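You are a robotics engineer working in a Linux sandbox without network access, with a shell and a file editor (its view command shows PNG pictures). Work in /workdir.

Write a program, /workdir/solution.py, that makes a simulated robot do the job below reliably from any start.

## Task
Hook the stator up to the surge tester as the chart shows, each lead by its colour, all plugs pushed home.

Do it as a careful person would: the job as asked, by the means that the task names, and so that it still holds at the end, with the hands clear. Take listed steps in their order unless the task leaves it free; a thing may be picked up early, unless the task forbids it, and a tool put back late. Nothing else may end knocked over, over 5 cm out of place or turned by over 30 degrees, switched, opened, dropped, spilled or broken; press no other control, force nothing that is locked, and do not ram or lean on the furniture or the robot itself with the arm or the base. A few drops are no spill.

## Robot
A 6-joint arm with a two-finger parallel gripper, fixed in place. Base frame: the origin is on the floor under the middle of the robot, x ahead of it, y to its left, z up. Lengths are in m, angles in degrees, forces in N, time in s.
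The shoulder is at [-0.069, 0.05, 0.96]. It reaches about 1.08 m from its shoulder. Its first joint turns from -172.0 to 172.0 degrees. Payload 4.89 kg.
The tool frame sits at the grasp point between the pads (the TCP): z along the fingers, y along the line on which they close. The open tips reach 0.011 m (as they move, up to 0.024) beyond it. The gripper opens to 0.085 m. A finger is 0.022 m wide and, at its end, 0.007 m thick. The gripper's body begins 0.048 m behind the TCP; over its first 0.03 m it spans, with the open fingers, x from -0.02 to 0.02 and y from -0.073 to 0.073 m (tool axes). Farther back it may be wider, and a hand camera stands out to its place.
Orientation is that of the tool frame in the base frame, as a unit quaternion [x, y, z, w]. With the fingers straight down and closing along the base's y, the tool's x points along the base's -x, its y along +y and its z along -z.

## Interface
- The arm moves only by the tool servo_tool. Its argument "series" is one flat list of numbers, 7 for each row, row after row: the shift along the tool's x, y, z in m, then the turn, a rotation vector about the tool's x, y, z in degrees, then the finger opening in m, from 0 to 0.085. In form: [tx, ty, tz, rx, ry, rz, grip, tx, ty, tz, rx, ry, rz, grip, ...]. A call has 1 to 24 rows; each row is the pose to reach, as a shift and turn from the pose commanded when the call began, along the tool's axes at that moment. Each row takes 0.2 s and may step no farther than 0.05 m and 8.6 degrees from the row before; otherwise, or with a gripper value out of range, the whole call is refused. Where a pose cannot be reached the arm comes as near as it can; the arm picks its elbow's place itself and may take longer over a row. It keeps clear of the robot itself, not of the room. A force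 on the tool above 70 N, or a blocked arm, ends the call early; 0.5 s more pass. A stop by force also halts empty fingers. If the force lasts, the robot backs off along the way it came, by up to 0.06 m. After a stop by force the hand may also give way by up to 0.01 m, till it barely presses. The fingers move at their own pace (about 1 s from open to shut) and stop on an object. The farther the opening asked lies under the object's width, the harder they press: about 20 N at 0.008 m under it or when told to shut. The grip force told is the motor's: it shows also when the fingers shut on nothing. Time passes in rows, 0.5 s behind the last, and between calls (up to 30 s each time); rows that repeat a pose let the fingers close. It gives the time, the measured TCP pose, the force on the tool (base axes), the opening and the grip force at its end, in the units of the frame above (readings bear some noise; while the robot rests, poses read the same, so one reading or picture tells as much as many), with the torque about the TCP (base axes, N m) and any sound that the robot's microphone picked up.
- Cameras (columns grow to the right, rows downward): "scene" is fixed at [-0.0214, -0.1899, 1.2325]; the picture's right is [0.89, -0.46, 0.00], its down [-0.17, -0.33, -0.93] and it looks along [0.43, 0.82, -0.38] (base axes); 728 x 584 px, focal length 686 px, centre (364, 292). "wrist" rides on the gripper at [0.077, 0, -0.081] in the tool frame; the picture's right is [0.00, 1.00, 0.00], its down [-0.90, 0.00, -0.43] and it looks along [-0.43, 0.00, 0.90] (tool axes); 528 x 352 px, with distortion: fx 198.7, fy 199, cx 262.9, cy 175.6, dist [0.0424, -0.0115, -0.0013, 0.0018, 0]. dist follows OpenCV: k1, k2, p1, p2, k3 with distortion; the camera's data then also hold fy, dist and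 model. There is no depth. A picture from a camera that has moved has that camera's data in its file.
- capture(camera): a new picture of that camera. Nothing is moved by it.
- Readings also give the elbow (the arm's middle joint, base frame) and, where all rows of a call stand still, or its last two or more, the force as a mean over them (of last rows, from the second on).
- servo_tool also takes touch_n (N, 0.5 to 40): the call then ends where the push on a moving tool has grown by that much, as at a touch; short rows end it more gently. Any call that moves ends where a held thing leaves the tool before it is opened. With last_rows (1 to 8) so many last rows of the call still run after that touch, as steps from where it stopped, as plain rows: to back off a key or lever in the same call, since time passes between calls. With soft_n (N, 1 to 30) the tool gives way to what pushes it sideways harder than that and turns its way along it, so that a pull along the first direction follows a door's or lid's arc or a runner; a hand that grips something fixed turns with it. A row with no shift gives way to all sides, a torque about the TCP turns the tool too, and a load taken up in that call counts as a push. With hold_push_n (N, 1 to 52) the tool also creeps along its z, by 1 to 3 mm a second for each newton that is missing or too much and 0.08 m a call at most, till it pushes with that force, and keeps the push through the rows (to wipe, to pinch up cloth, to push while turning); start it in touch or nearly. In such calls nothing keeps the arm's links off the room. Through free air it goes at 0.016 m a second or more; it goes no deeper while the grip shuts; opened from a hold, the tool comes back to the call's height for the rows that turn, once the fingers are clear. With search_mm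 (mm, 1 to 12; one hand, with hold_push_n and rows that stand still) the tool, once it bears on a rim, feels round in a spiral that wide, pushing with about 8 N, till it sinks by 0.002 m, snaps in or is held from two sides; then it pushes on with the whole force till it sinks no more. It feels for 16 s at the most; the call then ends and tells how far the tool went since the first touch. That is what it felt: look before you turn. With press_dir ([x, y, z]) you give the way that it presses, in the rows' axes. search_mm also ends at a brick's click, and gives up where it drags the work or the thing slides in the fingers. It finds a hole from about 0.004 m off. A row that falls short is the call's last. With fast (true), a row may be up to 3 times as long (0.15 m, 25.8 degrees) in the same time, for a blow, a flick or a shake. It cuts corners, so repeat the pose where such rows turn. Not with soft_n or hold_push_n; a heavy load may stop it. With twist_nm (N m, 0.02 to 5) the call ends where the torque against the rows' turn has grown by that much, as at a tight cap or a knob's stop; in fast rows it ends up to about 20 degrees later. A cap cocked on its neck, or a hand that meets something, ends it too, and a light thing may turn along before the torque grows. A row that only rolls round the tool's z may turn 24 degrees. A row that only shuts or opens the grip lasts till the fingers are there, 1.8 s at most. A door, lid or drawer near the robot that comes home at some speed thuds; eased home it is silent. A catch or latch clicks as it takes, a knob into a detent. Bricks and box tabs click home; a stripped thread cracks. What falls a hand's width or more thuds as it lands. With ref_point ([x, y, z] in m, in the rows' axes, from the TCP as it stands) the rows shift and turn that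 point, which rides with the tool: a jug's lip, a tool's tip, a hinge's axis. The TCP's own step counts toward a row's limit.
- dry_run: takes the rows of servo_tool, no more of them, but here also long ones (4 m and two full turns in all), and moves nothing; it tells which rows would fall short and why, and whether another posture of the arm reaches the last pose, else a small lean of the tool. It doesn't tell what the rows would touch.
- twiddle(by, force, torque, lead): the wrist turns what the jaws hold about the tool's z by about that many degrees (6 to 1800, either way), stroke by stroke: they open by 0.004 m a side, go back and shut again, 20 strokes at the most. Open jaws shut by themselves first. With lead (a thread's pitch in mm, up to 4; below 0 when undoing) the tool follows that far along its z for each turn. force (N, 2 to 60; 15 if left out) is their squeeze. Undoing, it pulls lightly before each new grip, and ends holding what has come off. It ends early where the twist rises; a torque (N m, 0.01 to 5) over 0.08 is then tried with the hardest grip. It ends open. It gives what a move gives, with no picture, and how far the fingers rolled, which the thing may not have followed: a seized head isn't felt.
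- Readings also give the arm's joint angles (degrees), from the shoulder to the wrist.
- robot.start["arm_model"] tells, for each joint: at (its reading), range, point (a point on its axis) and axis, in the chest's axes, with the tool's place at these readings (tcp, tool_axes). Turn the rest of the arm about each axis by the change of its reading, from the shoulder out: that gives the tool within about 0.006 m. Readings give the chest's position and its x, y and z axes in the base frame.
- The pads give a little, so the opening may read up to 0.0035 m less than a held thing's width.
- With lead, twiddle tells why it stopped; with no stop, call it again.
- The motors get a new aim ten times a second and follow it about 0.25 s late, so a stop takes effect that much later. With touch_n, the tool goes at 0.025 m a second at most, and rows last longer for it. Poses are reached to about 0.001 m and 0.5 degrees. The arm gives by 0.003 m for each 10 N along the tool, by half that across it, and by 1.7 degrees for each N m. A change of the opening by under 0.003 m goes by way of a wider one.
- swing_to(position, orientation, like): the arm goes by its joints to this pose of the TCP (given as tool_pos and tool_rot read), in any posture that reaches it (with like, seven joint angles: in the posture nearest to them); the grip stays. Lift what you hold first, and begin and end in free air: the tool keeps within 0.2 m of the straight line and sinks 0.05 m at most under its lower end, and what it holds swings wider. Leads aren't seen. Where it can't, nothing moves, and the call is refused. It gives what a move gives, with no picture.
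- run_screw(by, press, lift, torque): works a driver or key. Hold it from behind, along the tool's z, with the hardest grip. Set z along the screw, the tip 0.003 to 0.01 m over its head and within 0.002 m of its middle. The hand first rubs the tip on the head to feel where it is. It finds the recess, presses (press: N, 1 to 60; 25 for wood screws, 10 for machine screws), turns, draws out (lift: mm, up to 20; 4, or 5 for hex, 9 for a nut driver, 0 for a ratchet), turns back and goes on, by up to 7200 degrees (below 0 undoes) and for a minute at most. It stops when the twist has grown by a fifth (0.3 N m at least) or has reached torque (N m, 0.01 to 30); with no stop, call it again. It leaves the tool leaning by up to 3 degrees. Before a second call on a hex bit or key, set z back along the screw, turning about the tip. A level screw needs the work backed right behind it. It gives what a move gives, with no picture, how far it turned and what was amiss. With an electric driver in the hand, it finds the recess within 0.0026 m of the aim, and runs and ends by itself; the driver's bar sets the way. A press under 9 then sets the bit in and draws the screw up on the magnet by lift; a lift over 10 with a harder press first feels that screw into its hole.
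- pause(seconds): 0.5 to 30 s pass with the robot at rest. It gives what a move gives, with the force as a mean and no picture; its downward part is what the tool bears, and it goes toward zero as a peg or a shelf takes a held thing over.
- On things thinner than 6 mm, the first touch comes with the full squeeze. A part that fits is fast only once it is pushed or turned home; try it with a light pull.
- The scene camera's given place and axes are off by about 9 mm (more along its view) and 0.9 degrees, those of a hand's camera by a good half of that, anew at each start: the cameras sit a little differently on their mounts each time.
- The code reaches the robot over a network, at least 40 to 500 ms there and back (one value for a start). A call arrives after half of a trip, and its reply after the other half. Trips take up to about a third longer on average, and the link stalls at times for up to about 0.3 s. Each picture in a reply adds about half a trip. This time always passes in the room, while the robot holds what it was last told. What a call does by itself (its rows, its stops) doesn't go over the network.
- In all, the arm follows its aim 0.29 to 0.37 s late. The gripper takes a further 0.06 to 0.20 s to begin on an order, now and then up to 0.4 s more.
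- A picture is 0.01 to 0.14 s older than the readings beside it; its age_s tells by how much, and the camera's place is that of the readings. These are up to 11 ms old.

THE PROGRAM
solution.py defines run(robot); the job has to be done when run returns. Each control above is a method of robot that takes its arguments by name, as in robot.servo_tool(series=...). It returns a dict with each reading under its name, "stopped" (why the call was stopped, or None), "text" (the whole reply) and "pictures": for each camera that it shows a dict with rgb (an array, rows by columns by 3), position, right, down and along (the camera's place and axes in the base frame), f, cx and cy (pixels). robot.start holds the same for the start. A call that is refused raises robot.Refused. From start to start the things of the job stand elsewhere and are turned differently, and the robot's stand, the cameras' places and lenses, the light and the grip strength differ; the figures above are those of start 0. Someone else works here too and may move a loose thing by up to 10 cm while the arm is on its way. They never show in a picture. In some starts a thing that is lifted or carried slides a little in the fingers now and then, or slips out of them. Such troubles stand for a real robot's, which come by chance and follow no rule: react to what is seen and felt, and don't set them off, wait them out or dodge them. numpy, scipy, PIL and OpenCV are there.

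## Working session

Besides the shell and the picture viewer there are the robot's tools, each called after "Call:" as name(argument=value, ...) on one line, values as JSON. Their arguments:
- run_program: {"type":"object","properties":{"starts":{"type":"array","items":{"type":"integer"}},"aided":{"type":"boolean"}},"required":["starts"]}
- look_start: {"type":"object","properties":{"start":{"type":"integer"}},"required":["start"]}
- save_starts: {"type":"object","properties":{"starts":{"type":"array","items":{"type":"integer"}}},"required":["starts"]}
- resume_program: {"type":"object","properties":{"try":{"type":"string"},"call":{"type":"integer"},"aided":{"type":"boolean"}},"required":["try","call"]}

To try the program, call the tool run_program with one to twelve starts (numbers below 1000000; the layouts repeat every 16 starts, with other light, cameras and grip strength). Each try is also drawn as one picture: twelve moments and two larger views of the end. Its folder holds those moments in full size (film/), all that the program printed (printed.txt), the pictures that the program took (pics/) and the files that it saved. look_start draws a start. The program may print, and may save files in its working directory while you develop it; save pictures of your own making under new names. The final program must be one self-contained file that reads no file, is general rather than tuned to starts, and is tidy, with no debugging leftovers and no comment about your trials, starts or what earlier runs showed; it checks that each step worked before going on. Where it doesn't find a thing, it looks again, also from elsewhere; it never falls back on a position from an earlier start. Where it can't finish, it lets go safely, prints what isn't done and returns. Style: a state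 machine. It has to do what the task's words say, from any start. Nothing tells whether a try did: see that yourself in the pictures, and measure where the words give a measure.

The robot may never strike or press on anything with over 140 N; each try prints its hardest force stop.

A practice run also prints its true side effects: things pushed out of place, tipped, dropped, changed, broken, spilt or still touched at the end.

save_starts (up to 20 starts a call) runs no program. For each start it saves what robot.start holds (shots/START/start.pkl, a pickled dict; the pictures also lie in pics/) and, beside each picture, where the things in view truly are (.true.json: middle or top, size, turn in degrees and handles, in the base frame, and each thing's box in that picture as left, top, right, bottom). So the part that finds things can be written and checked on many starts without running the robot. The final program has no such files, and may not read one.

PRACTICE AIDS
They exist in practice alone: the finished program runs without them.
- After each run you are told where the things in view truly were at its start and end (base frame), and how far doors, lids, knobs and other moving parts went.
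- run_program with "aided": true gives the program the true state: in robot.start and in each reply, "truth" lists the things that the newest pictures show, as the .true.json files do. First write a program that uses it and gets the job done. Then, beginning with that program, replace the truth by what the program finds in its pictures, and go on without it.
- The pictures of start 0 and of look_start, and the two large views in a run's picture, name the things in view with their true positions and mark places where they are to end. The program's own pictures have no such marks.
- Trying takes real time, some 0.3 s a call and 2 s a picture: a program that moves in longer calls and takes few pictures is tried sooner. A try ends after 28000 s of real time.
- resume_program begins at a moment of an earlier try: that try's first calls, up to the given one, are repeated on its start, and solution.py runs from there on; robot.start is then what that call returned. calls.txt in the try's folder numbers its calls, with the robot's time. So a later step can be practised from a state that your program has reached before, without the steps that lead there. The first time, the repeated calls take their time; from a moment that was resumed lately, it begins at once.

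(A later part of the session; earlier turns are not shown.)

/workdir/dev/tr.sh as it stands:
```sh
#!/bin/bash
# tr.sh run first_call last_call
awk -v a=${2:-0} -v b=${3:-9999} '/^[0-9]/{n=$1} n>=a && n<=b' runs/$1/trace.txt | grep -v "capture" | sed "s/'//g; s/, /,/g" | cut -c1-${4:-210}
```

View /workdir/tmp/m.png

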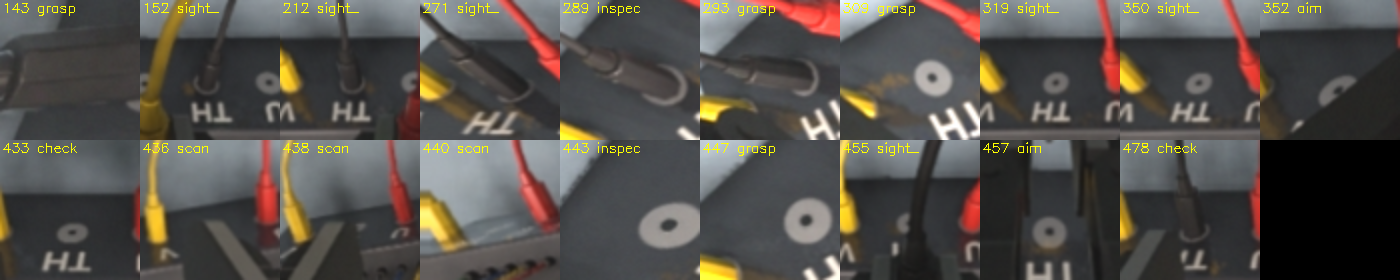

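```bash
cd /workdir && dev/tr.sh 034_start194 290 312 220; wc -l src/*.py
```

```text
290 t646.8 r2  p[0.2671,0.3017,0.8997] F[-0.5,0.0,-0.2] w0.03 g0.0 
291 t648.6 r5  p[0.3098,0.3586,0.8995] F[0.6,0.2,-0.3] w0.0241 g0.1 
292 t652.9 r3 {touch_n: 8} p[0.3109,0.3578,0.8165] F[-0.5,-0.2,-0.3] w0.0241 g0.0 
# grasp -> pinch P[0.3116,0.3567,0.7668] y286 t20 w24 cr2.28
294 t655.4 r2 {touch_n: 4} p[0.3115,0.3579,0.7885] F[-0.5,0.3,0.0] w0.0238 g0.1 
295 t657.1 r4 {touch_n: 3} p[0.3116,0.3578,0.772] F[0.2,0.1,0.5] w0.0238 g0.1 
296 t659.3 r8 {touch_n: 2} p[0.3115,0.3576,0.7663] F[0.9,-0.2,0.7] w0.0238 g0.1 {stopped: stopped in row 7: the force on the tool changed by as much a}
297 t660.4 r1  p[0.3113,0.3576,0.7673] F[-1.1,-0.4,0.3] w0.0238 g0.0 
# touch_down -> -0.0005
298 t661.5 r1  p[0.3115,0.3577,0.7715] F[-0.7,0.7,0.7] w0.0238 g0.1 
299 t663.4 r3  p[0.3118,0.3578,0.7716] F[0.7,0.2,0.2] w0.0126 g9.9 
# grip_lightly -> 0.004
# ===== put_down FRAME green cpu23
# free_spot -> green@[0.2763,0.3364,0.7465] y-74.1 p0.0
# way_round -> [P[0.2736,0.3458,0.7916] y-74 t20]
300 t666.9 r4 {touch_n: 4} p[0.2736,0.3465,0.7914] F[1.8,0.8,-0.4] w0.0126 g10.2 
301 t669.2 r7 {touch_n: 2.5} p[0.2736,0.3464,0.7718] F[1.7,0.5,0.1] w0.0126 g10.3 
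# replace_plug -> green@[0.2766,0.336,0.7465] y-74.0 p0.0
302 t671.0 r3  p[0.2737,0.3465,0.7719] F[0.5,0.3,0.0] w0.0222 g0.3 
303 t672.7 r4  p[0.2734,0.3462,0.8401] F[2.4,-0.2,-0.9] w0.0228 g1.3 
# ===== inspect FRAME green cpu24
304 t674.0 r2  p[0.2736,0.3465,0.8999] F[2.7,0.8,-2.5] w0.0225 g0.9 
305 t675.5 r3  p[0.2238,0.3008,0.8993] F[0.2,-0.1,-0.7] w0.0307 g0.0 {heard: pop}
306 t679.5 r2 {touch_n: 8} p[0.2246,0.2999,0.8239] F[0.3,0.4,-1.1] w0.0307 g0.1 
# loose_plugs -> [green@[0.2704,0.3306,0.7465] y298.6 p-0.0 c16]
# replace_plug -> green@[0.2704,0.3306,0.7465] y298.6 p-0.0 c16
# grasp -> pinch P[0.2657,0.3393,0.7668] y299 t20 w17 cr0.95
# ===== grasp FRAME green cpu24
308 t682.0 r5  p[0.2654,0.3401,0.8174] F[0.4,-1.0,0.3] w0.0176 g0.0 
# grasp -> pinch P[0.2656,0.3392,0.7668] y299 t20 w17 cr0.97
310 t684.6 r2 {touch_n: 4} p[0.2651,0.3394,0.7884] F[0.6,-0.4,0.2] w0.0176 g0.0 
311 t685.7 r1 {touch_n: 4} p[0.2659,0.3406,0.7895] F[-0.3,0.3,0.1] w0.0176 g0.1 
312 t687.0 r1 {touch_n: 4} p[0.2651,0.3398,0.7883] F[0.1,0.5,-0.1] w0.0176 g0.0 
   221 src/p1_base.py
   224 src/p2_panel.py
   361 src/p3_leads.py
   160 src/p4_arm.py
   271 src/p5_plan.py
   768 src/p6_job.py
  2005 total
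```

```bash
cd /workdir && cat src/p4_arm.py
```

```text
# ---------------------------------------------------------------- the arm

class Pose:
    """A place of the TCP and the hand's yaw, tilt and roll there (see hand_axes)."""

    def __init__(self, place, yaw, tilt=0.0, roll=0.0):
        self.place, self.yaw, self.tilt, self.roll = np.array(place, float), yaw, tilt, roll
        self.axes = hand_axes(yaw, tilt, roll)

    @classmethod
    def from_axes(cls, place, axes):
        yaw, roll, pitch = Rotation.from_matrix(axes * (-1, 1, -1)).as_euler("ZXY")
        return cls(place, yaw, -pitch, roll)

    @classmethod
    def with_camera_at(cls, camera, yaw, tilt=0.0, roll=0.0):
        return cls(camera - hand_axes(yaw, tilt, roll) @ CAMERA_MOUNT, yaw, tilt, roll)

    def shifted(self, shift):
        return Pose(self.place + shift, self.yaw, self.tilt, self.roll)

    def raised_to(self, z):
        return self.shifted(max(z - self.place[2], 0.0) * UP)

    def carry(self, points):
        """Points of the tool frame in the base frame."""
        return points @ self.axes.T + self.place


class Arm:
    """Moves, readings and pictures. Places are counted as the hand camera's data count them."""

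    def __init__(self, robot):
        self.robot, self.model = robot, robot.start["arm_model"]
        self.chest = np.array(robot.start["chest position"])
        self.mount, self.offset = np.zeros(6), np.zeros(3)
        self.reply, self.sounds = robot.start, []
        self._read(robot.start)
        self.offset = robot.start["pictures"]["wrist"]["position"] - self.pose.carry(CAMERA_MOUNT)
        self._read(robot.start)
        self.grip = min(self.opening, 0.085)

    def _read(self, reply):
        self.pose = Pose.from_axes(reply["tool_pos"] + self.offset, Rotation.from_quat(reply["tool_rot"]).as_matrix())
        self.opening = reply["grip_width"]
        self.force = np.array(reply.get("mean force", reply["force"]))
        self.joints = rad(reply["joint angles"])
        if reply.get("heard"):
            self.sounds.append(str(reply["heard"]))

    def heard(self, sound):
        return any(sound in noise for noise in self.sounds)

    def _servo(self, rows, **options):
        """Run rows of (shift, turn) in the tool's axes; tells whether they all ran."""
        series = [float(value) for shift, rotvec in rows for value in (*shift, *np.degrees(rotvec), self.grip)]
        self.reply = self.robot.servo_tool(series=series, **options)
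        self._read(self.reply)
        return not self.reply["stopped"]

    def follow(self, goals, stride=0.04, **options):
        """Go straight from goal to goal; tells whether the last one was reached."""
        steps = []
        for start, goal in zip([self.pose] + goals, goals):
            steps += self.steps(start, goal, stride)
        base = self.pose
        for first in range(0, len(steps), 22):
            part = steps[first:first + 22]
            rows = [(base.axes.T @ (pose.place - base.place), turn_between(base.axes, pose.axes)) for pose in part]
            base = part[-1]
            if not self._servo(rows, **options) or np.linalg.norm(self.pose.place - base.place) > 0.012:
                return False
        return True

    def swing(self, goal):
        """Go to a pose in free air by the joints, where the straight way is barred."""
        joints = self.joints_at(goal)
        like = {} if joints is None else {"like": np.degrees(joints).tolist()}
        try:
            self.reply = self.robot.swing_to(position=(goal.place - self.offset).tolist(),
                                             orientation=Rotation.from_matrix(goal.axes).as_quat().tolist(), **like)
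        except self.robot.Refused:
            return False
        self._read(self.reply)
        return not self.reply["stopped"]

    def settle(self, goal, **options):
        """Go to a goal and take out what the arm falls short by."""
        for _ in range(3):
            if not self.follow([goal], 0.02, **options):
                return False
            if np.linalg.norm(self.pose.place - goal.place) < 0.0006:
                break
        return True

    def nudge(self, shift, stride=0.01, rest=0, **options):
        """Shift the commanded pose, whatever the tool bears on, then stand still for `rest` rows."""
        local = self.pose.axes.T @ shift
        count = min(int(np.linalg.norm(shift) / stride) + 1, 24 - rest)
        parts = list(np.arange(1, count + 1) / count) + [1.0] * rest
        return self._servo([(local * part, np.zeros(3)) for part in parts], **options)

        self.grip = opening
        self.nudge(np.zeros(3), rest=2)

    def look(self):
        """A view from the hand camera."""
        picture = self.robot.capture(camera="wrist")["pictures"]["wrist"]
        view = View(picture, self.mount, opening=self.opening)
        view.tool = self.pose.axes, view.told_place - self.pose.axes @ CAMERA_MOUNT
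        return view

    def _forward(self, joints):
        """The tool's axes and place at these joint angles, and how each joint moves it."""
        rotation, shift, lines = np.eye(3), self.chest.copy(), []
        for angle, point, axis in zip(joints - rad(self.model["at"]), self.model["point"], self.model["axis"]):
            lines.append((rotation @ point + shift, rotation @ axis))
            step = turn(np.multiply(axis, angle))
            rotation, shift = rotation @ step, shift + rotation @ (point - step @ point)
        place = rotation @ self.model["tcp"] + shift
        points, axes = np.array(lines).transpose(1, 0, 2)
        jacobian = np.hstack([np.cross(axes, place - points), 0.3 * axes]).T
        return rotation @ np.array(self.model["tool_axes"]).T, place, jacobian

    def joints_at(self, pose):
        """The joint angles for a pose in the working posture, or None if it is out of reach or near a joint's end."""
        bearing = np.arctan2(pose.place[1], pose.place[0]) - 0.2
        joints = np.r_[bearing, rad([25, 0, 90, 115, 90]), bearing - pose.yaw]
        low, high = rad(self.model["range"]).T + rad([[4, 4, 0, 14, 4, 4, 4], [-4, -4, 0, -4, -4, -4, -4]])
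        for _ in range(25):
            axes, place, jacobian = self._forward(joints)
            error = np.r_[pose.place - place, 0.3 * axes @ turn_between(axes, pose.axes)]
            if np.linalg.norm(error) < 0.0005:
                joints[6] = wrap(joints[6])
                return joints if low[6] <= joints[6] <= high[6] else None
            change = jacobian.T @ np.linalg.solve(jacobian @ jacobian.T + 1e-4 * np.eye(6), error)
            joints += change * min(1, 0.5 / np.abs(change).max())
            joints[:6] = np.clip(joints[:6], low[:6], high[:6])
        return None

    def reaches(self, pose):
        return self.joints_at(pose) is not None

    def steps(self, start, goal, stride):
        """Poses on the straight way from start to goal, turning the way round that the last joint allows."""
        yaw_change = wrap(goal.yaw - start.yaw)
        if abs(yaw_change) > rad(8) or np.linalg.norm(goal.place - start.place) > 0.1:
            first = self.joints if start is self.pose else self.joints_at(start)
            last = self.joints_at(goal)
            if first is not None and last is not None:
                about = (last[0] - last[6]) - (first[0] - first[6])
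                yaw_change = about + wrap(yaw_change - about)
        angles = np.array([yaw_change, goal.tilt - start.tilt, goal.roll - start.roll])
        shift = goal.place - start.place
        count = int(max(np.linalg.norm(shift) / stride, np.abs(angles).sum() / rad(8))) + 1
        return [Pose(start.place + shift * part, *((start.yaw, start.tilt, start.roll) + angles * part))
                for part in np.arange(1, count + 1) / count]
```

```bash
cd /workdir && sed -n 1,400p src/p6_job.py
```

```text
# ---------------------------------------------------------------- the job

# The chart's wiring as colour: (tester's socket, stator's socket), and the sockets' labels from left to right.
CHART = {"red": ("A", "U"), "yellow": ("B", "V"), "blue": ("C", "W"),
         "black": ("SENSE", "TH"), "green": ("EARTH", "FRAME")}
LABELS = (("A", "B", "C", "SENSE", "EARTH"), ("W", "FRAME", "U", "TH", "V"))
WIDE_OPEN, LIGHT_GRIP = 0.085, 0.009
CARRY_Z, SIGHT_Z, CLEAR_Z = BENCH_Z + 0.062, BENCH_Z + 0.125, BENCH_Z + 0.26
PUSH_FORCE, PUSH_STIFFNESS = 16.0, 3000.0
SIDESTEPS = ((0.0, 0.0), (-0.05, 0.1), (0.05, -0.1), (-0.1, -0.05), (0.03, 0.15))
MOST_STEPS, MOST_ROUNDS, MOST_PEELS, MOST_TROUBLES = 900, 5, 12, 6


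class Socket:
    """A socket, and the colour of the plug that belongs in it."""

    def __init__(self, panel, index, label, colour):
        self.panel, self.index, self.label, self.colour = panel, index, label, colour
        self.goes, self.times_put_off = Counter(), 0

    @property
    def place(self):
        return self.panel.socket(self.index)

    @property
    def yaw(self):
        return self.panel.yaw

    def plug(self, out=0.0):
        """The plug as it sits here, `out` short of home."""
        return Plug(self.colour, self.place - (BODY_HALF + out) * heading(self.yaw), self.yaw)


class Job:
    """A state machine: each state is a method that returns the next state; `finish` is the last."""

    def __init__(self, robot):
        self.robot, self.arm = robot, Arm(robot)
        self.panels = [Panel("tester", shades=(1.0, 0.6, 0.17), most_pull=25.0, depth=0.17, height=0.125),
                       Panel("stator", shades=(0.35, 1.0, 0.2), most_pull=45.0, depth=0.19, height=0.075,
                             tower=(0.012, 0.19, 0.09, 0.185))]
        self.sockets = [Socket(panel, labels.index(ends[side]), ends[side], colour)
                        for colour, ends in CHART.items()
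                        for side, (panel, labels) in enumerate(zip(self.panels, LABELS))]
        self.seated, self.put_off = [], []  # sockets that have their plugs, and those left for later
        self.proud = {}  # socket: how far its plug stands out
        self.loose, self.snagged = {}, set()  # colour: plugs on the bench; colours whose lead was felt to hang
        self.plan = Planner(self.arm, self.panels, self.seated)
        self.area = self.first_view = self.overview = self.close_up = None
        self.plug = self.socket = self.pinch = self.hold = None  # the work in hand
        self.roll, self.rounds, self.astray, self.checked = 0.0, 0, False, False
        self.tried_spots, self.goes = [], Counter()

    def run(self):
        state = self.find_bench
        for _ in range(MOST_STEPS):
            if state == self.finish:
                break
            try:
                state = state()
            except (self.robot.Refused, ValueError, IndexError, cv2.error) as trouble:
                print(f"Step {state.__name__} failed: {trouble}")
                self.goes["trouble"] += 1
                state = self.start_over if self.goes["trouble"] <= MOST_TROUBLES else self.finish
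        self.finish()

    # ------------------------------------------------------------ steps that states share

    def may_retry(self, what, limit):
        """Count one more go at something for the chosen socket; tells whether it is within the limit."""
        self.socket.goes[what] += 1
        return self.socket.goes[what] <= limit

    def take_up_again(self, sockets):
        """Give these sockets a fresh set of goes."""
        for socket in sockets:
            socket.goes.clear()
        self.put_off = [socket for socket in self.put_off if socket not in sockets]

    def sidestep(self, what, yaw):
        """A shift of the viewpoint that differs each time that something is looked for."""
        ahead, aside = SIDESTEPS[self.goes[what] % len(SIDESTEPS)]
        self.goes[what] += 1
        return ahead * heading(yaw) + aside * left_of(yaw)

    def travel(self, goal, opening):
        """Take the empty hand to a goal over everything on the bench, feeling its way on the last stretch down."""
        arm = self.arm
        if all(panel.pose is not None for panel in self.panels):
            rise, over, _ = self.plan.way_over(arm.pose, goal, max(opening, arm.opening))
        else:
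            rise, over = arm.pose.raised_to(CLEAR_Z), goal.raised_to(CLEAR_Z)
        if rise.place[2] > arm.pose.place[2] + 0.005:
            arm.follow([rise])
        arm.grip = opening
        if not arm.follow([over]) and (arm.reply["stopped"] or not arm.swing(over)):
            return False
        return over.place[2] < goal.place[2] + 0.001 or arm.follow([goal], touch_n=8)

    def look_at(self, target, poses, opening=WIDE_OPEN):
        """A view from the first of these poses that has room and is in reach.

        If none will do, they are swung about the target toward the robot and drawn back from it.
        """
        axis = left_of(np.arctan2(target[1], target[0]))
        changes = sorted(((swing, back) for swing in range(0, 41, 8) for back in np.arange(0, 0.17, 0.02)),
                         key=lambda change: change[0] / 8 + change[1] / 0.03)
        for (swing, back), pose in product(changes, poses):
            rotation, sight = turn(-rad(swing) * axis), pose.carry(CAMERA_MOUNT) - target
            offset = pose.place - target + back * sight / np.linalg.norm(sight)
            pose = Pose.from_axes(target + rotation @ offset, rotation @ pose.axes)
            if self.plan.room(pose, opening) > 0.02 and self.arm.reaches(pose):
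                self.travel(pose, opening)
                break
        return self.arm.look()

    def look_from(self, camera, yaw, tilt, roll=0.0):
        """A view of the bench from this camera place, or from as near it as room and reach allow."""
        pose = Pose.with_camera_at(camera, yaw, tilt, roll)
        sight = pose.axes @ CAMERA_SIGHT
        return self.look_at(camera + sight * (BENCH_Z + SOCKET_HEIGHT - camera[2]) / sight[2], [pose])

    def leads_in(self, view, hand_margin=2):
        return LeadView(view, self.panels, hand_margin)

    def map_of(self, views, middle, half_size):
        bench = BenchMap([self.leads_in(view) for view in views], middle, half_size)
        bench.cut_off(self.plan.edge_distance(bench.grid) < 0)
        return bench

    def open_sockets(self, colour):
        return [socket for socket in self.sockets if socket.colour == colour and socket not in self.seated]

    def anchor(self, colour):
        """Where the lead's other plug is seated, if it is."""
        return next((socket.place for socket in self.seated if socket.colour == colour), None)

    def loose_plugs(self, bench, colour):
        """The plugs of a colour on a map, leaving out the seated ones."""
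        def is_seated(plug):
            return any(np.linalg.norm(np.cross(ray / np.linalg.norm(ray), socket.plug().place - plug.place)) < 0.018
                       for socket in self.seated if socket.colour == colour
                       for ray in (seen.view.place - plug.place for seen in bench.views))

        return [plug for plug in bench.plugs(colour) if not is_seated(plug)]

    def find_again(self, bench):
        """Update the chosen plug from a new map; returns how far it was from where it was thought to be, or None."""
        old = self.plug
        found = [plug for plug in self.loose_plugs(bench, old.colour) if np.linalg.norm(plug.place - old.place) < 0.15]
        if not found:
            return None
        self.close_up = bench
        self.replace_plug(min(found[:2], key=lambda plug: np.linalg.norm(plug.place - old.place)))
        return np.linalg.norm(self.plug.along(0.03) - old.along(0.03)) + np.linalg.norm(self.plug.place - old.place)

    def replace_plug(self, plug):
        known = self.loose[plug.colour]
        known[known.index(self.plug)] = plug
        self.plug = plug

    def map_around_plug(self):
        """Map the chosen plug with a good stretch of its cable; tells whether either of them is still there."""
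        middle, yaw = at_height(self.plug.along(-0.05), BENCH_Z), self.plan.yaw
        view = self.look_from(middle - 0.04 * heading(yaw) + 0.24 * UP, yaw, rad(-10))
        bench = self.map_of([view], middle, 0.3)
        if self.find_again(bench) is None:
            cable = bench.cable(self.plug, LEAD_LENGTH - 0.02)
            if len(cable) < 20:
                return False
            self.plug.cable, self.close_up = cable, bench
        return True

    def touch_down(self, pinch):
        """Bring the finger tips down and just off again; returns how far above the bench they met something."""
        arm = self.arm
        arm.grip = pinch.opening
        if arm.settle(pinch.pose.shifted(0.022 * UP), touch_n=4) and arm.nudge(-0.017 * UP, 0.005, touch_n=3):
            arm.nudge(-0.009 * UP, 0.0012, touch_n=2)
        height = arm.pose.place[2] - pinch.pose.place[2]
        arm.nudge((max(arm.force[2], 0.0) / 3300 + 0.0007) * UP)
        return height

    def grip_lightly(self, height):
        """Take a light hold of a plug, above any cables that lie against it; returns the finger tips' height."""
        arm, on_bench = self.arm, height < 0.002
        if not (on_bench and self.pinch.crowding > 1.0 and self.may_retry("lift out", 3)):
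            arm.set_grip(LIGHT_GRIP)
            if not (on_bench and arm.opening > 0.014 and self.may_retry("grip higher", 1)):
                return height
            self.let_go(self.pinch.opening)
        arm.nudge(np.clip(0.004 - height, 0.0, 0.004) * UP)
        arm.set_grip(LIGHT_GRIP)
        return 0.004

    def pinch_cable(self, pinch):
        """Come down around a cable and shut the fingers; tells whether they have it."""
        if not self.travel(pinch.pose.shifted(0.05 * UP), pinch.opening) or self.touch_down(pinch) > 0.0045:
            return False
        self.arm.set_grip(0.0)
        return 0.002 < self.arm.opening < 0.0095

    def haul(self, goal, most):
        """Pull a pinched cable to a place, swinging round where it is taut; tells whether the hand got there."""
        arm, taut, stalls = self.arm, False, 0
        for _ in range(60):
            way, pull = at_height(goal - arm.pose.place, 0.0), at_height(arm.force, 0.0)
            distance, tension = np.linalg.norm(way), np.linalg.norm(pull)
            if distance < 0.012:
                return True
            if arm.opening < 0.0015 or stalls > 5:
                break
            if not taut:
                taut = not arm.nudge(way, 0.01, touch_n=8)
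                continue
            step = way / distance * 0.008
            if tension > 4:
                outward = -pull / tension
                step -= outward * max(step @ outward - (most - tension) / PUSH_STIFFNESS, 0.0)
            if self.plan.room(arm.pose.shifted(step), 0.003) < 0.002:
                break
            stalls = stalls + 1 if np.linalg.norm(step) < 0.0015 else 0
            arm.nudge(step, 0.004)
            taut = np.linalg.norm(arm.force) > 3
        return False

    def draw(self, hook):
        """Set the shut fingers down behind a cable and draw them back."""
        arm, ahead = self.arm, heading(hook.pose.yaw)
        if self.travel(hook.pose.shifted(0.05 * UP), 0.0) and self.touch_down(hook) < 0.003:
            arm.nudge(-hook.stroke * ahead, 0.005, touch_n=6)
            arm.nudge(0.004 * ahead + 0.003 * UP)
        else:
            self.tried_spots.append(hook.pose.place)
        self.withdraw()

    def shift_cable(self, pinch, end):
        """Pinch a cable and lay it down where the hand's pose is `end`; tells whether it got there."""
        arm, arrived = self.arm, False
        self.tried_spots.append(pinch.pose.place)
        if self.pinch_cable(pinch):
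            arrived = arm.follow([pinch.pose.shifted(0.016 * UP), end.shifted(0.016 * UP)], 0.01, touch_n=5)
            self.lower_to(pinch.pose.place[2] + 0.001)
        self.let_go(pinch.opening)
        self.withdraw()
        return arrived

    def still_held(self):
        """Whether the fingers are as far apart as a plug's body is wide."""
        return 0.0105 < self.arm.opening < 0.0145

    def lower_to(self, z):
        self.arm.nudge(min(z - self.arm.pose.place[2], 0.0) * UP, 0.003, touch_n=2.5)

    def let_go(self, opening=RELEASE):
        self.arm.set_grip(opening)
        self.hold = None

    def withdraw(self):
        self.arm.follow([self.arm.pose.raised_to(BENCH_Z + 0.1)], 0.02)

    def free_hand(self):
        """Lay down what the hand holds and raise it clear."""
        if self.arm.grip <= LIGHT_GRIP:
            self.lower_to(BENCH_Z + 0.03)
            self.let_go()
        self.arm.follow([self.arm.pose.raised_to(CLEAR_Z)])

    def before_socket(self, z, tilt=None):
        """The hand's pose that has the held plug well before its socket at this height."""
        return self.hold.pose_for(at_height(self.socket.plug(STAND_OFF).place, z), self.socket.yaw, tilt=tilt)

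    def short_of_home(self):
        """How far the held plug has yet to go into its socket."""
        return (self.socket.plug().place - self.hold.plug(self.arm.pose).place) @ heading(self.socket.yaw)

    # ------------------------------------------------------------ finding things

    def find_bench(self):
        """Find the leads in the first pictures, or else by looking round from where the hand is."""
        arm = self.arm
        views = [] if self.area else [View(picture) for picture in self.robot.start["pictures"].values()]
        self.area = find_work_area(views) if views else None
        for _ in range(6):
            if self.area:
                return self.find_panels
            pose = Pose(arm.pose.raised_to(CLEAR_Z).place, arm.pose.yaw + rad(60), rad(15))
            if arm.reaches(pose) and self.travel(pose, WIDE_OPEN):
                views.append(arm.look())
            self.area = find_work_area(views + [View(self.robot.capture(camera="scene")["pictures"]["scene"])])
        return self.find_panels if self.area else self.finish

    def find_panels(self):
        """Find both faces from above the leads."""
        middle, yaw = self.area
        if self.goes["panels"] >= 2 * len(SIDESTEPS):
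            return self.finish
        camera = middle - 0.11 * heading(yaw) + 0.3 * UP + self.sidestep("panels", yaw)
        self.travel(Pose.with_camera_at(camera, yaw, rad(22)), WIDE_OPEN)
        self.first_view = self.arm.look()
        if all([panel.search(self.first_view, middle + 0.15 * heading(yaw), yaw)
                or (panel.labels and panel.is_in_place(self.first_view)) for panel in self.panels]):
            self.astray, self.goes["panels"] = False, 0
            return self.scan if all(panel.labels for panel in self.panels) else self.measure_panels
        return self.find_panels if self.goes["panels"] % len(SIDESTEPS) else self.find_bench

    def measure_panels(self):
        """See each face from three sides, to fix the faces and the hand camera's mount together."""
        seen = [panel.sight(self.first_view, 0.008) for panel in self.panels]
        mount, miss = self.arm.mount, np.inf
        for panel in self.panels:
            for swing, tilt, roll, distance in ((-30, 15, -10, 0.24), (0, 30, 0, 0.22), (30, 15, 10, 0.24)):
                yaw, tilt, roll = panel.yaw + rad(swing), rad(tilt), rad(roll)
                sight = hand_axes(yaw, tilt, roll) @ CAMERA_SIGHT
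                view = self.look_from(panel.pose[:3] - distance * sight, yaw, tilt, roll)
                for other, sightings in zip(self.panels, seen):
                    sightings += other.sight(view, 0.012)
                self.arm.mount, miss = calibrate(self.panels, seen, self.arm.mount)
        if miss > 0.4 or any(len(own) < 10 or len({sighting[1] for sighting in own}) < 5 for own in seen):
            self.arm.mount = mount
            self.goes["measure"] += 1
            return self.find_panels if self.goes["measure"] < len(SIDESTEPS) else self.finish
        for panel, sightings in zip(self.panels, seen):
            panel.learn_labels(sightings)
        return self.scan

    def scan(self):
        """Map the bench before the boxes and find the loose plugs."""
        front, yaw = self.plan.front, self.plan.yaw
        middle = front - 0.17 * heading(yaw) + 0.31 * UP + 0.6 * self.sidestep("plugs", yaw)
        cameras = sorted((middle + side * left_of(yaw) for side in (-0.24, 0.24)),
                         key=lambda camera: np.linalg.norm(camera - self.arm.pose.place))
        views = [self.look_from(camera, yaw, rad(-8)) for camera in (cameras[0], middle, cameras[1])]
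        self.overview = bench = self.map_of(views, front - 0.1 * heading(yaw), 0.52)
        if self.plan.edge is None:
            self.plan.edge = bench.front_edge(front, yaw)
            bench.cut_off(self.plan.edge_distance(bench.grid) < 0)
        self.loose = {colour: self.loose_plugs(bench, colour)[:len(self.open_sockets(colour))] for colour in COLOURS}
        clutter = bench.clutter([plug for plugs in self.loose.values() for plug in plugs])
        clutter = clutter[np.abs((clutter - front) @ left_of(yaw)) > PANEL_WIDTH + 0.02]
        self.plan.clutter = KDTree(clutter[:, :2]) if len(clutter) else None
        if self.pinned() and self.goes["peel"] < MOST_PEELS:
            return self.free_lead
        for socket in self.seated if self.rounds else ():
            for other in self.open_sockets(socket.colour):
                self.socket, missing = socket, not self.loose[socket.colour]
                if (missing or other.times_put_off > 2) and self.may_retry("fetch", 3 if missing else 1):
                    return self.fetch
        return self.choose

    def pinned(self):
        """The (plug, panel) whose cable runs under that box: the lead least far under first, by its deeper end."""
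        found = [(end, panel) for plugs in self.loose.values() for plug, panel in product(plugs, self.panels)
                 if (self.plan.is_raised(panel) or plug.colour in self.snagged) and (end := self.free_end(plug, panel))]
        depths = {plug: panel.local(plug.cable[-1])[0] + 0.1 * panel.local(plug.place)[0] for plug, panel in found}

        def order(entry):
            deepest = max(depth for plug, depth in depths.items() if plug.colour == entry[0].colour)
            doubtful = bool(self.snagged) and entry[0].colour not in self.snagged
            return self.goes[self.end_of(*entry)] // 3, doubtful, deepest, -depths[entry[0]]

        return sorted(found, key=order)

    def free_end(self, plug, panel):
        """The plug with its cable as far as the foot of a box; None if the cable does not run there."""
        distances, anchor = panel.distance(plug.cable), self.anchor(plug.colour)
        end = Plug(plug.colour, plug.place, plug.yaw)
        if len(distances) < 85 and distances[-1] < 0.02:
            end.cable = plug.cable
        elif distances[:85].min() < 0.009:
            end.cable = plug.cable[:np.argmax(distances < 0.009) + 2]
        else:
            return None
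        is_own_plug = anchor is not None and len(end.cable) > 60 and np.linalg.norm(end.cable[-1] - anchor) < 0.08
        return None if is_own_plug else end

    @staticmethod
    def end_of(plug, panel):
        """A name for one end of a pinned lead."""
        return f"{plug.colour} {'left' if panel.local(plug.place)[1] > 0 else 'right'}"

    def socket_for(self, plug):
        """The left plug of a lead goes to the left socket, the right one to the right."""
        across = left_of(self.plan.yaw)
        sockets = sorted(self.open_sockets(plug.colour), key=lambda socket: socket.place @ across)
        pair = sorted(self.loose[plug.colour], key=lambda other: other.place @ across)
        if len(pair) == len(sockets):
            return sockets[pair.index(plug)]
        return min(sockets, key=lambda socket: np.linalg.norm(socket.place - plug.place))

    def choose(self):
        """Take next the plug that lies nearest the boxes, unless that would swing its fellow off the bench."""
        def order(plug):
            before = (self.plan.front - plug.place) @ heading(self.plan.yaw)
            return (min(self.plan.box_distance(plug.place), 0.1) + 0.2 * self.plan.box_distance(plug.along(-0.1))
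                    + 0.5 * before)

        if self.proud:
```

```bash
cd /workdir && sed -n 400,770p src/p6_job.py
```

```text
        if self.proud:
            return self.reseat
        plugs = [plug for plugs in self.loose.values() for plug in plugs if self.socket_for(plug) not in self.put_off]
        if not plugs:
            return self.check
        self.snagged.clear()
        self.plug = min(plugs, key=order)
        outer = min((plug for plug in plugs if plug.colour == self.plug.colour),
                    key=lambda plug: self.plan.edge_distance(plug.place))
        if self.plan.edge_distance(outer.place) < 0.045:
            self.plug = outer
        self.socket = self.socket_for(self.plug)
        return self.inspect

    def postpone(self):
        """Leave the chosen socket till other plugs are out of the way."""
        self.put_off.append(self.socket)
        self.socket.times_put_off += 1
        return self.choose

    def inspect(self):
        """Look at the chosen plug from close above and a little aside, and decide how to get it."""
        plug = self.plug
        if self.arm.opening < self.arm.grip - 0.01:
            return self.free_fingers
        if not self.may_retry("inspect", 16):
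            return self.postpone
        above = at_height(plug.along(-0.05), BENCH_Z + 0.17)
        cameras = sorted((above + side * left_of(plug.yaw) for side in (-0.06, 0.06)),
                         key=lambda camera: camera @ heading(self.plan.yaw))
        view = self.look_at(plug.place, [Pose.with_camera_at(camera, plug.yaw, rad(-4)) for camera in cameras], 0.03)
        moved = self.find_again(self.map_of([view], plug.along(-0.02), 0.2))
        if moved is None:
            if not self.may_retry("find", 4):
                return self.postpone
            return self.inspect if self.socket.goes["find"] % 2 and self.map_around_plug() else self.find_panels
        if moved > 0.06:
            return self.inspect
        plug, bench = self.plug, self.close_up
        self.pinch = self.plan.grasp(plug, bench)
        if self.pinch is None:
            return self.draw_out if self.plan.box_distance(plug.place) < 0.1 else self.tow
        over_it = bench.read(bench.others(plug.colour), laid(patch(range(-10, 12), (0,)), plug.place, plug.yaw))
        return self.tow if over_it.max() > 0.7 and self.may_retry("uncover", 2) else self.grasp

    # ------------------------------------------------------------ getting hold of a plug

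    def free_lead(self):
        """Choose an end of a pinned lead to peel; where the hand has no room at it, draw it into the open first."""
        self.goes["peel"] += 1
        for plug, panel in self.pinned():
            self.goes[self.end_of(plug, panel)] += 1
            self.plug, self.pinch = plug, self.plan.peel(plug, panel, self.overview, self.tried_spots)
            if self.pinch:
                return self.peel
            hook = self.plan.hook(plug, self.overview, self.tried_spots, pinned=True)
            if hook:
                self.draw(hook)
                return self.scan
        return self.choose

    def peel(self):
        """Peel a lead out from under a box that stands on it."""
        arm, pinch = self.arm, self.pinch
        self.tried_spots.append(pinch.pose.place)
        if self.pinch_cable(pinch):
            start, clear, end = pinch.way
            arm.nudge((start.place[2] - arm.pose.place[2]) * UP, 0.005, touch_n=8)
            if self.haul(clear.place, pinch.most_pull):
                self.haul(end.place, pinch.most_pull)
            if self.plan.way_is_clear([arm.pose, clear], 0.003, 0.008):
                arm.follow([clear], 0.02, touch_n=6)
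            self.lower_to(pinch.pose.place[2] + 0.002)
        self.let_go(pinch.opening)
        self.withdraw()
        self.snagged.discard(self.plug.colour)
        return self.find_panels

    def draw_out(self):
        """Hook a cable that lies too near the boxes and draw it into the open."""
        if not self.map_around_plug():
            return self.scan
        hook = self.plan.hook(self.plug, self.close_up, self.tried_spots)
        if hook is None or not self.may_retry("draw", 6):
            return self.postpone
        self.draw(hook)
        return self.inspect

    def tow(self):
        """Take a hemmed-in plug by its cable to a free spot."""
        if not self.map_around_plug():
            return self.scan
        plug = self.plug
        pinch = self.plan.cable_pinch(plug, self.close_up, self.tried_spots)
        spot = self.plan.free_spot(plug, self.close_up, self.anchor(plug.colour), towed=True)
        end = pinch and spot and pinch.pose.shifted(at_height(spot.place - plug.place, 0.0))
        if not end or not self.plan.way_is_clear([pinch.pose, end], pinch.opening, 0.005):
            return self.draw_out if self.may_retry("make room", 2 + 2 * self.socket.times_put_off) else self.postpone
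        if not self.may_retry("tow", 4):
            return self.postpone
        if self.shift_cable(pinch, end):
            self.replace_plug(spot)
        return self.inspect

    def fetch(self):
        """Follow the cable from a seated plug and pull in its other end, which is hidden or hangs over the edge."""
        socket, inward = self.socket, heading(self.plan.yaw)
        middle = at_height(socket.place, BENCH_Z) - 0.17 * inward
        view = self.look_from(middle + 0.3 * UP + 0.5 * self.sidestep("fetch", self.plan.yaw), self.plan.yaw, rad(-8))
        bench = self.map_of([view], middle, 0.4)
        seated = Plug(socket.colour, view.on_level(view.project(socket.plug().place), REST_Z)[0], socket.yaw)
        cable = bench.cable(seated, LEAD_LENGTH)[::-1]
        if len(cable) > 30:
            end = Plug(socket.colour, cable[0], 0.0)
            end.cable = cable[:-20]
            pinch = self.plan.cable_pinch(end, bench, self.tried_spots)
            goal = pinch and self.plan.pull_in(pinch, cable[0])
            if goal:
                self.shift_cable(pinch, goal)
        return self.scan

    def grasp(self):
        """Look once more from the grasp's own direction and take the plug; held too high, it is only laid free."""
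        arm = self.arm
        if not self.may_retry("grasp", 6):
            return self.postpone
        if not self.travel(self.pinch.pose.shifted(0.05 * UP), self.pinch.opening):
            return self.find_panels
        plug, agreement = fit_lying_plug(self.close_up.views + [self.leads_in(arm.look())], self.plug)
        self.pinch = self.plan.grasp(plug, self.close_up, 0.002)
        if agreement < 0.5 or self.pinch is None:
            return self.inspect
        if plug.place[2] < REST_Z + 0.0015:
            plug = Plug(plug.colour, at_height(plug.place, REST_Z), plug.yaw)
        height = self.touch_down(self.pinch)
        if height < 0.007:
            height = self.grip_lightly(height)
        if not self.still_held():
            hindered = arm.opening > 2 * BODY_RADIUS or (height > 0.005 and self.pinch.crowding > 1.0)
            self.let_go(self.pinch.opening)
            self.withdraw()
            return self.tow if hindered else self.inspect
        self.hold = Hold(Plug(plug.colour, plug.place, arm.pose.yaw, plug.pitch), arm.pose)
        self.hold.place[1] = 0.0
        shallowness = height - (plug.place[2] - REST_Z)
        if shallowness > 0.0035 or (shallowness > 0.0015 and self.may_retry("deepen", 2)):
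            return self.put_down
        arm.set_grip(0.0)
        return self.carry

    def give_back(self):
        """Map what lies under the hand, so that the plug can be put down there."""
        self.close_up = self.map_of([self.arm.look()], self.arm.pose.place, 0.2)
        return self.put_down

    def put_down(self):
        """Lay the held plug on a free spot, to take it afresh."""
        arm = self.arm
        plug = self.hold.plug(arm.pose)
        spot = self.plan.free_spot(plug, self.close_up, self.anchor(plug.colour)) or plug
        lifted = arm.pose.shifted(max(REST_Z + 0.02 - plug.place[2], 0.0) * UP)
        goal = Pose(lifted.place + at_height(spot.place - plug.place, 0.0), spot.yaw, rad(20))
        arm.follow([lifted] + (self.plan.way_round(lifted, goal, self.hold) or []), 0.02, touch_n=4)
        self.lower_to(arm.pose.place[2] + REST_Z - self.hold.plug(arm.pose).place[2])
        plug = self.hold.plug(arm.pose)
        self.replace_plug(Plug(plug.colour, at_height(plug.place, REST_Z), plug.yaw))
        self.let_go()
        self.withdraw()
        return self.find_panels if self.astray or self.plug.colour in self.snagged else self.inspect

    def lost(self):
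        """The plug has left the fingers. They may still have its cable, and it may have stayed in its socket."""
        if self.arm.opening > 0.002 and self.plan.room_above(self.arm.pose.shifted(-0.05 * UP), RELEASE) > 0.005:
            self.lower_to(BENCH_Z + 0.04)
        self.let_go()
        self.withdraw()
        self.review(self.socket.panel)
        return self.scan

    def free_fingers(self):
        """The fingers have not opened as told: work them in free air, and stop if they stay stuck."""
        self.free_hand()
        for opening in (0.0, WIDE_OPEN) * 3:
            self.arm.set_grip(opening)
        if self.arm.opening > WIDE_OPEN - 0.01:
            return self.scan
        print("The fingers are stuck.")
        return self.finish

    def start_over(self):
        """After a step that could not be carried out: free the hand and look at everything afresh."""
        self.free_hand()
        return self.find_panels if self.area else self.find_bench

    # ------------------------------------------------------------ plugging in

    def carry(self):
        """Lift the plug and bring it high before its socket."""
        arm = self.arm
        lifted = arm.pose.shifted(max(CARRY_Z - self.hold.plug(arm.pose).place[2], 0.0) * UP)
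        way = self.plan.way_round(lifted, self.before_socket(SIGHT_Z, rad(31)), self.hold)
        arrived = way is not None and arm.follow([lifted] + way, 0.02, touch_n=4)
        if not self.still_held():
            return self.lost
        if not arrived:
            self.snagged.add(self.plug.colour)
        return self.sight_socket if arrived else self.give_back

    def sight_socket(self):
        """See past the fingers that the box is still in its place, and follow it if it is not."""
        panel = self.socket.panel
        if panel.is_in_place(view := self.arm.look()):
            return self.aim
        if self.may_retry("follow", 3) and panel.search(view, self.plan.front, self.plan.yaw):
            return self.carry
        self.astray = True
        return self.give_back

    def aim(self):
        """Measure the plug in the hand with the bench behind it, then set the pin before the hole."""
        arm, socket = self.arm, self.socket
        arm.follow([self.before_socket(CARRY_Z, rad(3))], 0.02, touch_n=4)
        if not self.still_held():
            return self.lost
        hold, agreement = self.hold.refit(self.leads_in(arm.look(), 0))
        if agreement < 0.5:
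            return self.give_back
        thought, seen = self.hold.plug(arm.pose), hold.plug(arm.pose)
        if max(np.linalg.norm(seen.along(end) - thought.along(end)) for end in (-0.013, 0.026)) > 0.0028:
            self.hold = hold
        self.hold.place[1] = hold.place[1]
        self.roll = self.plan.roll_at(socket, self.hold)
        if self.roll is None:
            return self.give_back
        near, before = (self.hold.pose_for(socket.plug(PIN_LENGTH + out).place, socket.yaw, self.roll)
                        for out in (0.008, 0.004))
        way = [self.hold.pose_for(at_height(socket.plug(0.06).place, CARRY_Z), socket.yaw, self.roll),
               near.shifted((CARRY_Z - socket.place[2]) * UP), near]
        return self.push_home if arm.follow(way, 0.02, touch_n=4) and arm.settle(before, touch_n=4) else self.back_off

    def back_off(self):
        """Take the plug back from a socket that it has not gone into."""
        arm, socket = self.arm, self.socket
        out = arm.pose.shifted(-0.022 * heading(socket.yaw))
        arm.follow([out, out.shifted(0.02 * UP - 0.03 * heading(socket.yaw))], 0.01, touch_n=14)
        if not self.still_held():
            return self.lost
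        socket.goes["miss"] += 1
        return self.carry if socket.goes["miss"] % 2 else self.give_back

    def press(self):
        """Push the held plug on until it bottoms, easing off any side load; tells whether it snapped in on the way.

        The force stays under what would shift the box. A weak grip may slide along the plug before it is reached.
        """
        arm, ahead = self.arm, heading(self.socket.yaw)
        limit = -0.008
        for _ in range(10):
            if arm.heard("snap"):
                limit = max(limit, self.short_of_home() - 0.004)
            if -arm.force @ ahead > PUSH_FORCE - 1.5 or self.short_of_home() < limit or not self.still_held():
                break
            arm.nudge((PUSH_FORCE * ahead + arm.force) / PUSH_STIFFNESS, 0.0015, rest=2)
        arm.nudge(min(arm.force @ ahead + 2, 0) / PUSH_STIFFNESS * ahead, 0.003, rest=2)
        return arm.heard("snap") and self.short_of_home() < PIN_LENGTH - 0.004

    def push_home(self):
        """Feel the pin into the hole and push until the plug snaps in; one that jams there is taken afresh."""
        arm, ahead = self.arm, heading(self.socket.yaw)
        arm.sounds.clear()
        arm.nudge((self.short_of_home() - 0.005) * ahead, 0.002, touch_n=3)
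        if self.short_of_home() > PIN_LENGTH - 0.004:
            arm.nudge(np.zeros(3), rest=4, hold_push_n=9, search_mm=5, press_dir=(ahead @ arm.pose.axes).tolist())
        if not self.still_held() or self.short_of_home() > PIN_LENGTH - 0.0025:
            return self.back_off
        if not self.press():
            if arm.nudge(-0.005 * ahead, 0.0015, touch_n=8):
                return self.back_off
            self.proud[self.socket] = max(self.short_of_home(), 0.0)
        self.seated.append(self.socket)
        self.checked = False
        self.loose[self.plug.colour].remove(self.plug)
        self.take_up_again([socket for socket in self.put_off if socket.times_put_off < 3])
        return self.release

    def reseat(self):
        """Take hold of a plug that stands proud of its socket and push it on."""
        arm = self.arm
        socket, gap = self.proud.popitem()
        self.socket = socket
        lying = Plug(socket.colour, (0.0, 0.0, REST_Z), 0.0)
        hold = Hold(lying, tips_on_bench(lying.along(-0.0015), 0.0, rad(20)))
        self.seated.remove(socket)
        self.roll = self.plan.roll_at(socket, hold)
        self.seated.append(socket)
        if self.roll is None:
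            return self.choose
        pose = hold.pose_for(socket.plug(gap).place, socket.yaw, self.roll)
        way_in = self.way_out(pose)[::-1]
        if not self.travel(way_in[0], RELEASE):
            return self.choose
        if arm.follow(way_in[1:], 0.02, touch_n=4) and arm.settle(pose, touch_n=3):
            arm.set_grip(0.0)
            self.hold = hold
            arm.sounds.clear()
            if self.still_held():
                self.press()
        return self.release

    def way_out(self, pose):
        """The poses by which the open hand leaves a seated plug."""
        ahead = heading(self.socket.yaw)
        up = turn(ahead * self.roll) @ UP
        return [pose.shifted(0.025 * up - 0.004 * ahead), pose.shifted(0.06 * up - 0.03 * ahead)]

    def release(self):
        """Let go of a seated plug and leave it upward."""
        self.let_go()
        self.arm.follow(self.way_out(self.arm.pose), 0.02)
        return self.choose

    # ------------------------------------------------------------ the end

    def check(self):
        """Look at every socket, at first with the least doubt counting; go on while anything is left to do."""
        self.rounds += 1
        self.take_up_again(self.sockets)
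        doubt = len(self.seated) == len(self.sockets) and not self.checked and self.rounds < MOST_ROUNDS
        for panel in self.panels:
            self.review(panel, 0.0009 if doubt else 0.0022)
        self.checked = True
        if self.rounds >= MOST_ROUNDS or (len(self.seated) == len(self.sockets) and not self.proud):
            return self.finish
        return self.scan if len(self.seated) < len(self.sockets) else self.reseat

    def review(self, panel, most_gap=0.0022):
        """Look at a panel's sockets, from elsewhere if need be, and see which have their plugs."""
        for _ in SIDESTEPS:
            camera = at_height(panel.pose[:3], BENCH_Z + 0.2) - 0.14 * heading(panel.yaw)
            view = self.look_from(camera + 0.3 * self.sidestep(panel.name, panel.yaw), panel.yaw, rad(8))
            if panel.is_in_place(view) or panel.search(view, self.plan.front, self.plan.yaw):
                rings = [right for _, right, rise, _ in panel.sight(view, 0.003) if not rise]
                seen = self.leads_in(view)
                for socket in self.sockets:
                    if socket.panel is panel:
                        self.judge(socket, any(np.isclose(rings, (socket.index - 2) * SOCKET_PITCH)), seen, most_gap)
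                return

    def judge(self, socket, ring_shows, seen, most_gap):
        """Put the record of a socket right where a view clearly tells otherwise."""
        gap, agreement = fit_seated_plug(seen, socket.plug())
        if socket in self.seated and ring_shows and agreement < 0.45:
            self.seated.remove(socket)
        elif socket not in self.seated and not ring_shows and agreement > 0.75:
            self.seated.append(socket)
            self.proud[socket] = max(gap, 0.0)
        elif socket in self.seated and agreement > 0.45 and gap > most_gap:
            self.proud[socket] = gap

    def finish(self):
        """Leave the hand empty and clear, and tell what is not done."""
        self.free_hand()
        missing = [f"{socket.colour} plug in {socket.label}" for socket in self.sockets
                   if socket not in self.seated or socket in self.proud]
        print("Not done: " + ", ".join(missing) if missing else "All ten plugs are home.")


def run(robot):
    Job(robot).run()
```

```bash
cd /workdir && ls runs 2>/dev/null | tail -5; ls -d */ ; ls -d runs/034_start194/* tries/034_start194/* 2>/dev/null; cat dev/tr.sh
```

```text
034_start196
034_start197
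034_start199
034_start203
034_start204
dev/
pics/
runs/
shots/
src/
start0/
tmp/
runs/034_start194/calls.pkl
runs/034_start194/calls.txt
runs/034_start194/film
runs/034_start194/film.png
runs/034_start194/pics
runs/034_start194/printed.txt
runs/034_start194/solution.py
runs/034_start194/trace.txt
#!/bin/bash
# tr.sh run first_call last_call
awk -v a=${2:-0} -v b=${3:-9999} '/^[0-9]/{n=$1} n>=a && n<=b' runs/$1/trace.txt | grep -v "capture" | sed "s/'//g; s/, /,/g" | cut -c1-${4:-210}
```

```bash
cd /workdir && ls runs/034_start194/pics | sed -n 1,200p | tr '\n' ' '; grep -n "capture" runs/034_start194/trace.txt | sed -n 35,60p
```

```text
000_scene.json 000_scene.png 000_wrist.json 000_wrist.png 003_wrist.json 003_wrist.png 006_wrist.json 006_wrist.png 008_wrist.json 008_wrist.png 011_wrist.json 011_wrist.png 016_wrist.json 016_wrist.png 018_wrist.json 018_wrist.png 021_wrist.json 021_wrist.png 023_wrist.json 023_wrist.png 026_wrist.json 026_wrist.png 028_wrist.json 028_wrist.png 059_wrist.json 059_wrist.png 063_wrist.json 063_wrist.png 065_wrist.json 065_wrist.png 067_wrist.json 067_wrist.png 072_wrist.json 072_wrist.png 076_wrist.json 076_wrist.png 092_wrist.json 092_wrist.png 096_wrist.json 096_wrist.png 112_wrist.json 112_wrist.png 116_wrist.json 116_wrist.png 133_wrist.json 133_wrist.png 137_wrist.json 137_wrist.png 149_wrist.json 149_wrist.png 151_wrist.json 151_wrist.png 171_wrist.json 171_wrist.png 175_wrist.json 175_wrist.png 185_wrist.json 185_wrist.png 187_wrist.json 187_wrist.png 204_wrist.json 204_wrist.png 209_wrist.json 209_wrist.png 218_wrist.json 218_wrist.png 220_wrist.json 220_wrist.png 237_wrist.json 237_wrist.png 242_wrist.json 242_wrist.png 251_wrist.json 251_wrist.png 254_wrist.json 254_wrist.png 268_wrist.json 268_wrist.png 270_wrist.json 270_wrist.png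 274_wrist.json 274_wrist.png 284_wrist.json 284_wrist.png 286_wrist.json 286_wrist.png 302_wrist.json 302_wrist.png 307_wrist.json 307_wrist.png 315_wrist.json 315_wrist.png 318_wrist.json 318_wrist.png 335_wrist.json 335_wrist.png 339_wrist.json 339_wrist.png 354_wrist.json 354_wrist.png 356_wrist.json 356_wrist.png 367_wrist.json 367_wrist.png 369_wrist.json 369_wrist.png 387_wrist.json 387_wrist.png 391_wrist.json 391_wrist.png 399_wrist.json 399_wrist.png 401_wrist.json 401_wrist.png 415_wrist.json 415_wrist.png 419_wrist.json 419_wrist.png 424_wrist.json 424_wrist.png 432_wrist.json 432_wrist.png 434_wrist.json 434_wrist.png 452_wrist.json 452_wrist.png 456_wrist.json 456_wrist.png 466_wrist.json 466_wrist.png 468_wrist.json 468_wrist.png 482_wrist.json 482_wrist.png 486_wrist.json 486_wrist.png 489_wrist.json 489_wrist.png 492_wrist.json 492_wrist.png 494_wrist.json 494_wrist.png 497_wrist.json 497_wrist.png 501_wrist.json 501_wrist.png 509_wrist.json 509_wrist.png 511_wrist.json 511_wrist.png 529_wrist.json 529_wrist.png 533_wrist.json 533_wrist.png 339:212 capture wrist
343:214 capture wrist
363:227 capture wrist
368:229 capture wrist
376:233 capture wrist
391:242 capture wrist
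395:244 capture wrist
417:259 capture wrist
425:263 capture wrist
439:271 capture wrist
443:273 capture wrist
466:289 capture wrist
474:293 capture wrist
496:307 capture wrist
502:309 capture wrist
518:319 capture wrist
522:321 capture wrist
546:338 capture wrist
554:342 capture wrist
568:350 capture wrist
572:352 capture wrist
592:365 capture wrist
599:369 capture wrist
607:373 capture wrist
621:381 capture wrist
626:383 capture wrist
```

```bash
cd /workdir && cat > dev/pics.py <<'E'
import sys, re, glob, cv2, numpy as np
run, wanted = sys.argv[1], [int(a) for a in sys.argv[2:]]
caps = [int(l.split()[0]) for l in open(f"runs/{run}/trace.txt") if re.match(r"\d+ capture", l)]
files = sorted(f for f in glob.glob(f"runs/{run}/pics/*.png") if not f.split('/')[-1].startswith("000"))
print(len(caps), len(files))
ims = []
for w in wanted:
    f = files[caps.index(w)]
    im = cv2.resize(cv2.imread(f), None, fx=1.7, fy=1.7, interpolation=cv2.INTER_CUBIC)
    cv2.putText(im, f"{w} {f.split('/')[-1]}", (10, 25), 0, 0.8, (0, 0, 255), 2)
    ims.append(im)
while len(ims) % 2: ims.append(ims[0] * 0)
cv2.imwrite("tmp/m.png", np.vstack([np.hstack(ims[i:i + 2]) for i in range(0, len(ims), 2)]))
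E
dev/py dev/pics.py 034_start194 289 293 307 309
```

```text
75 75
```

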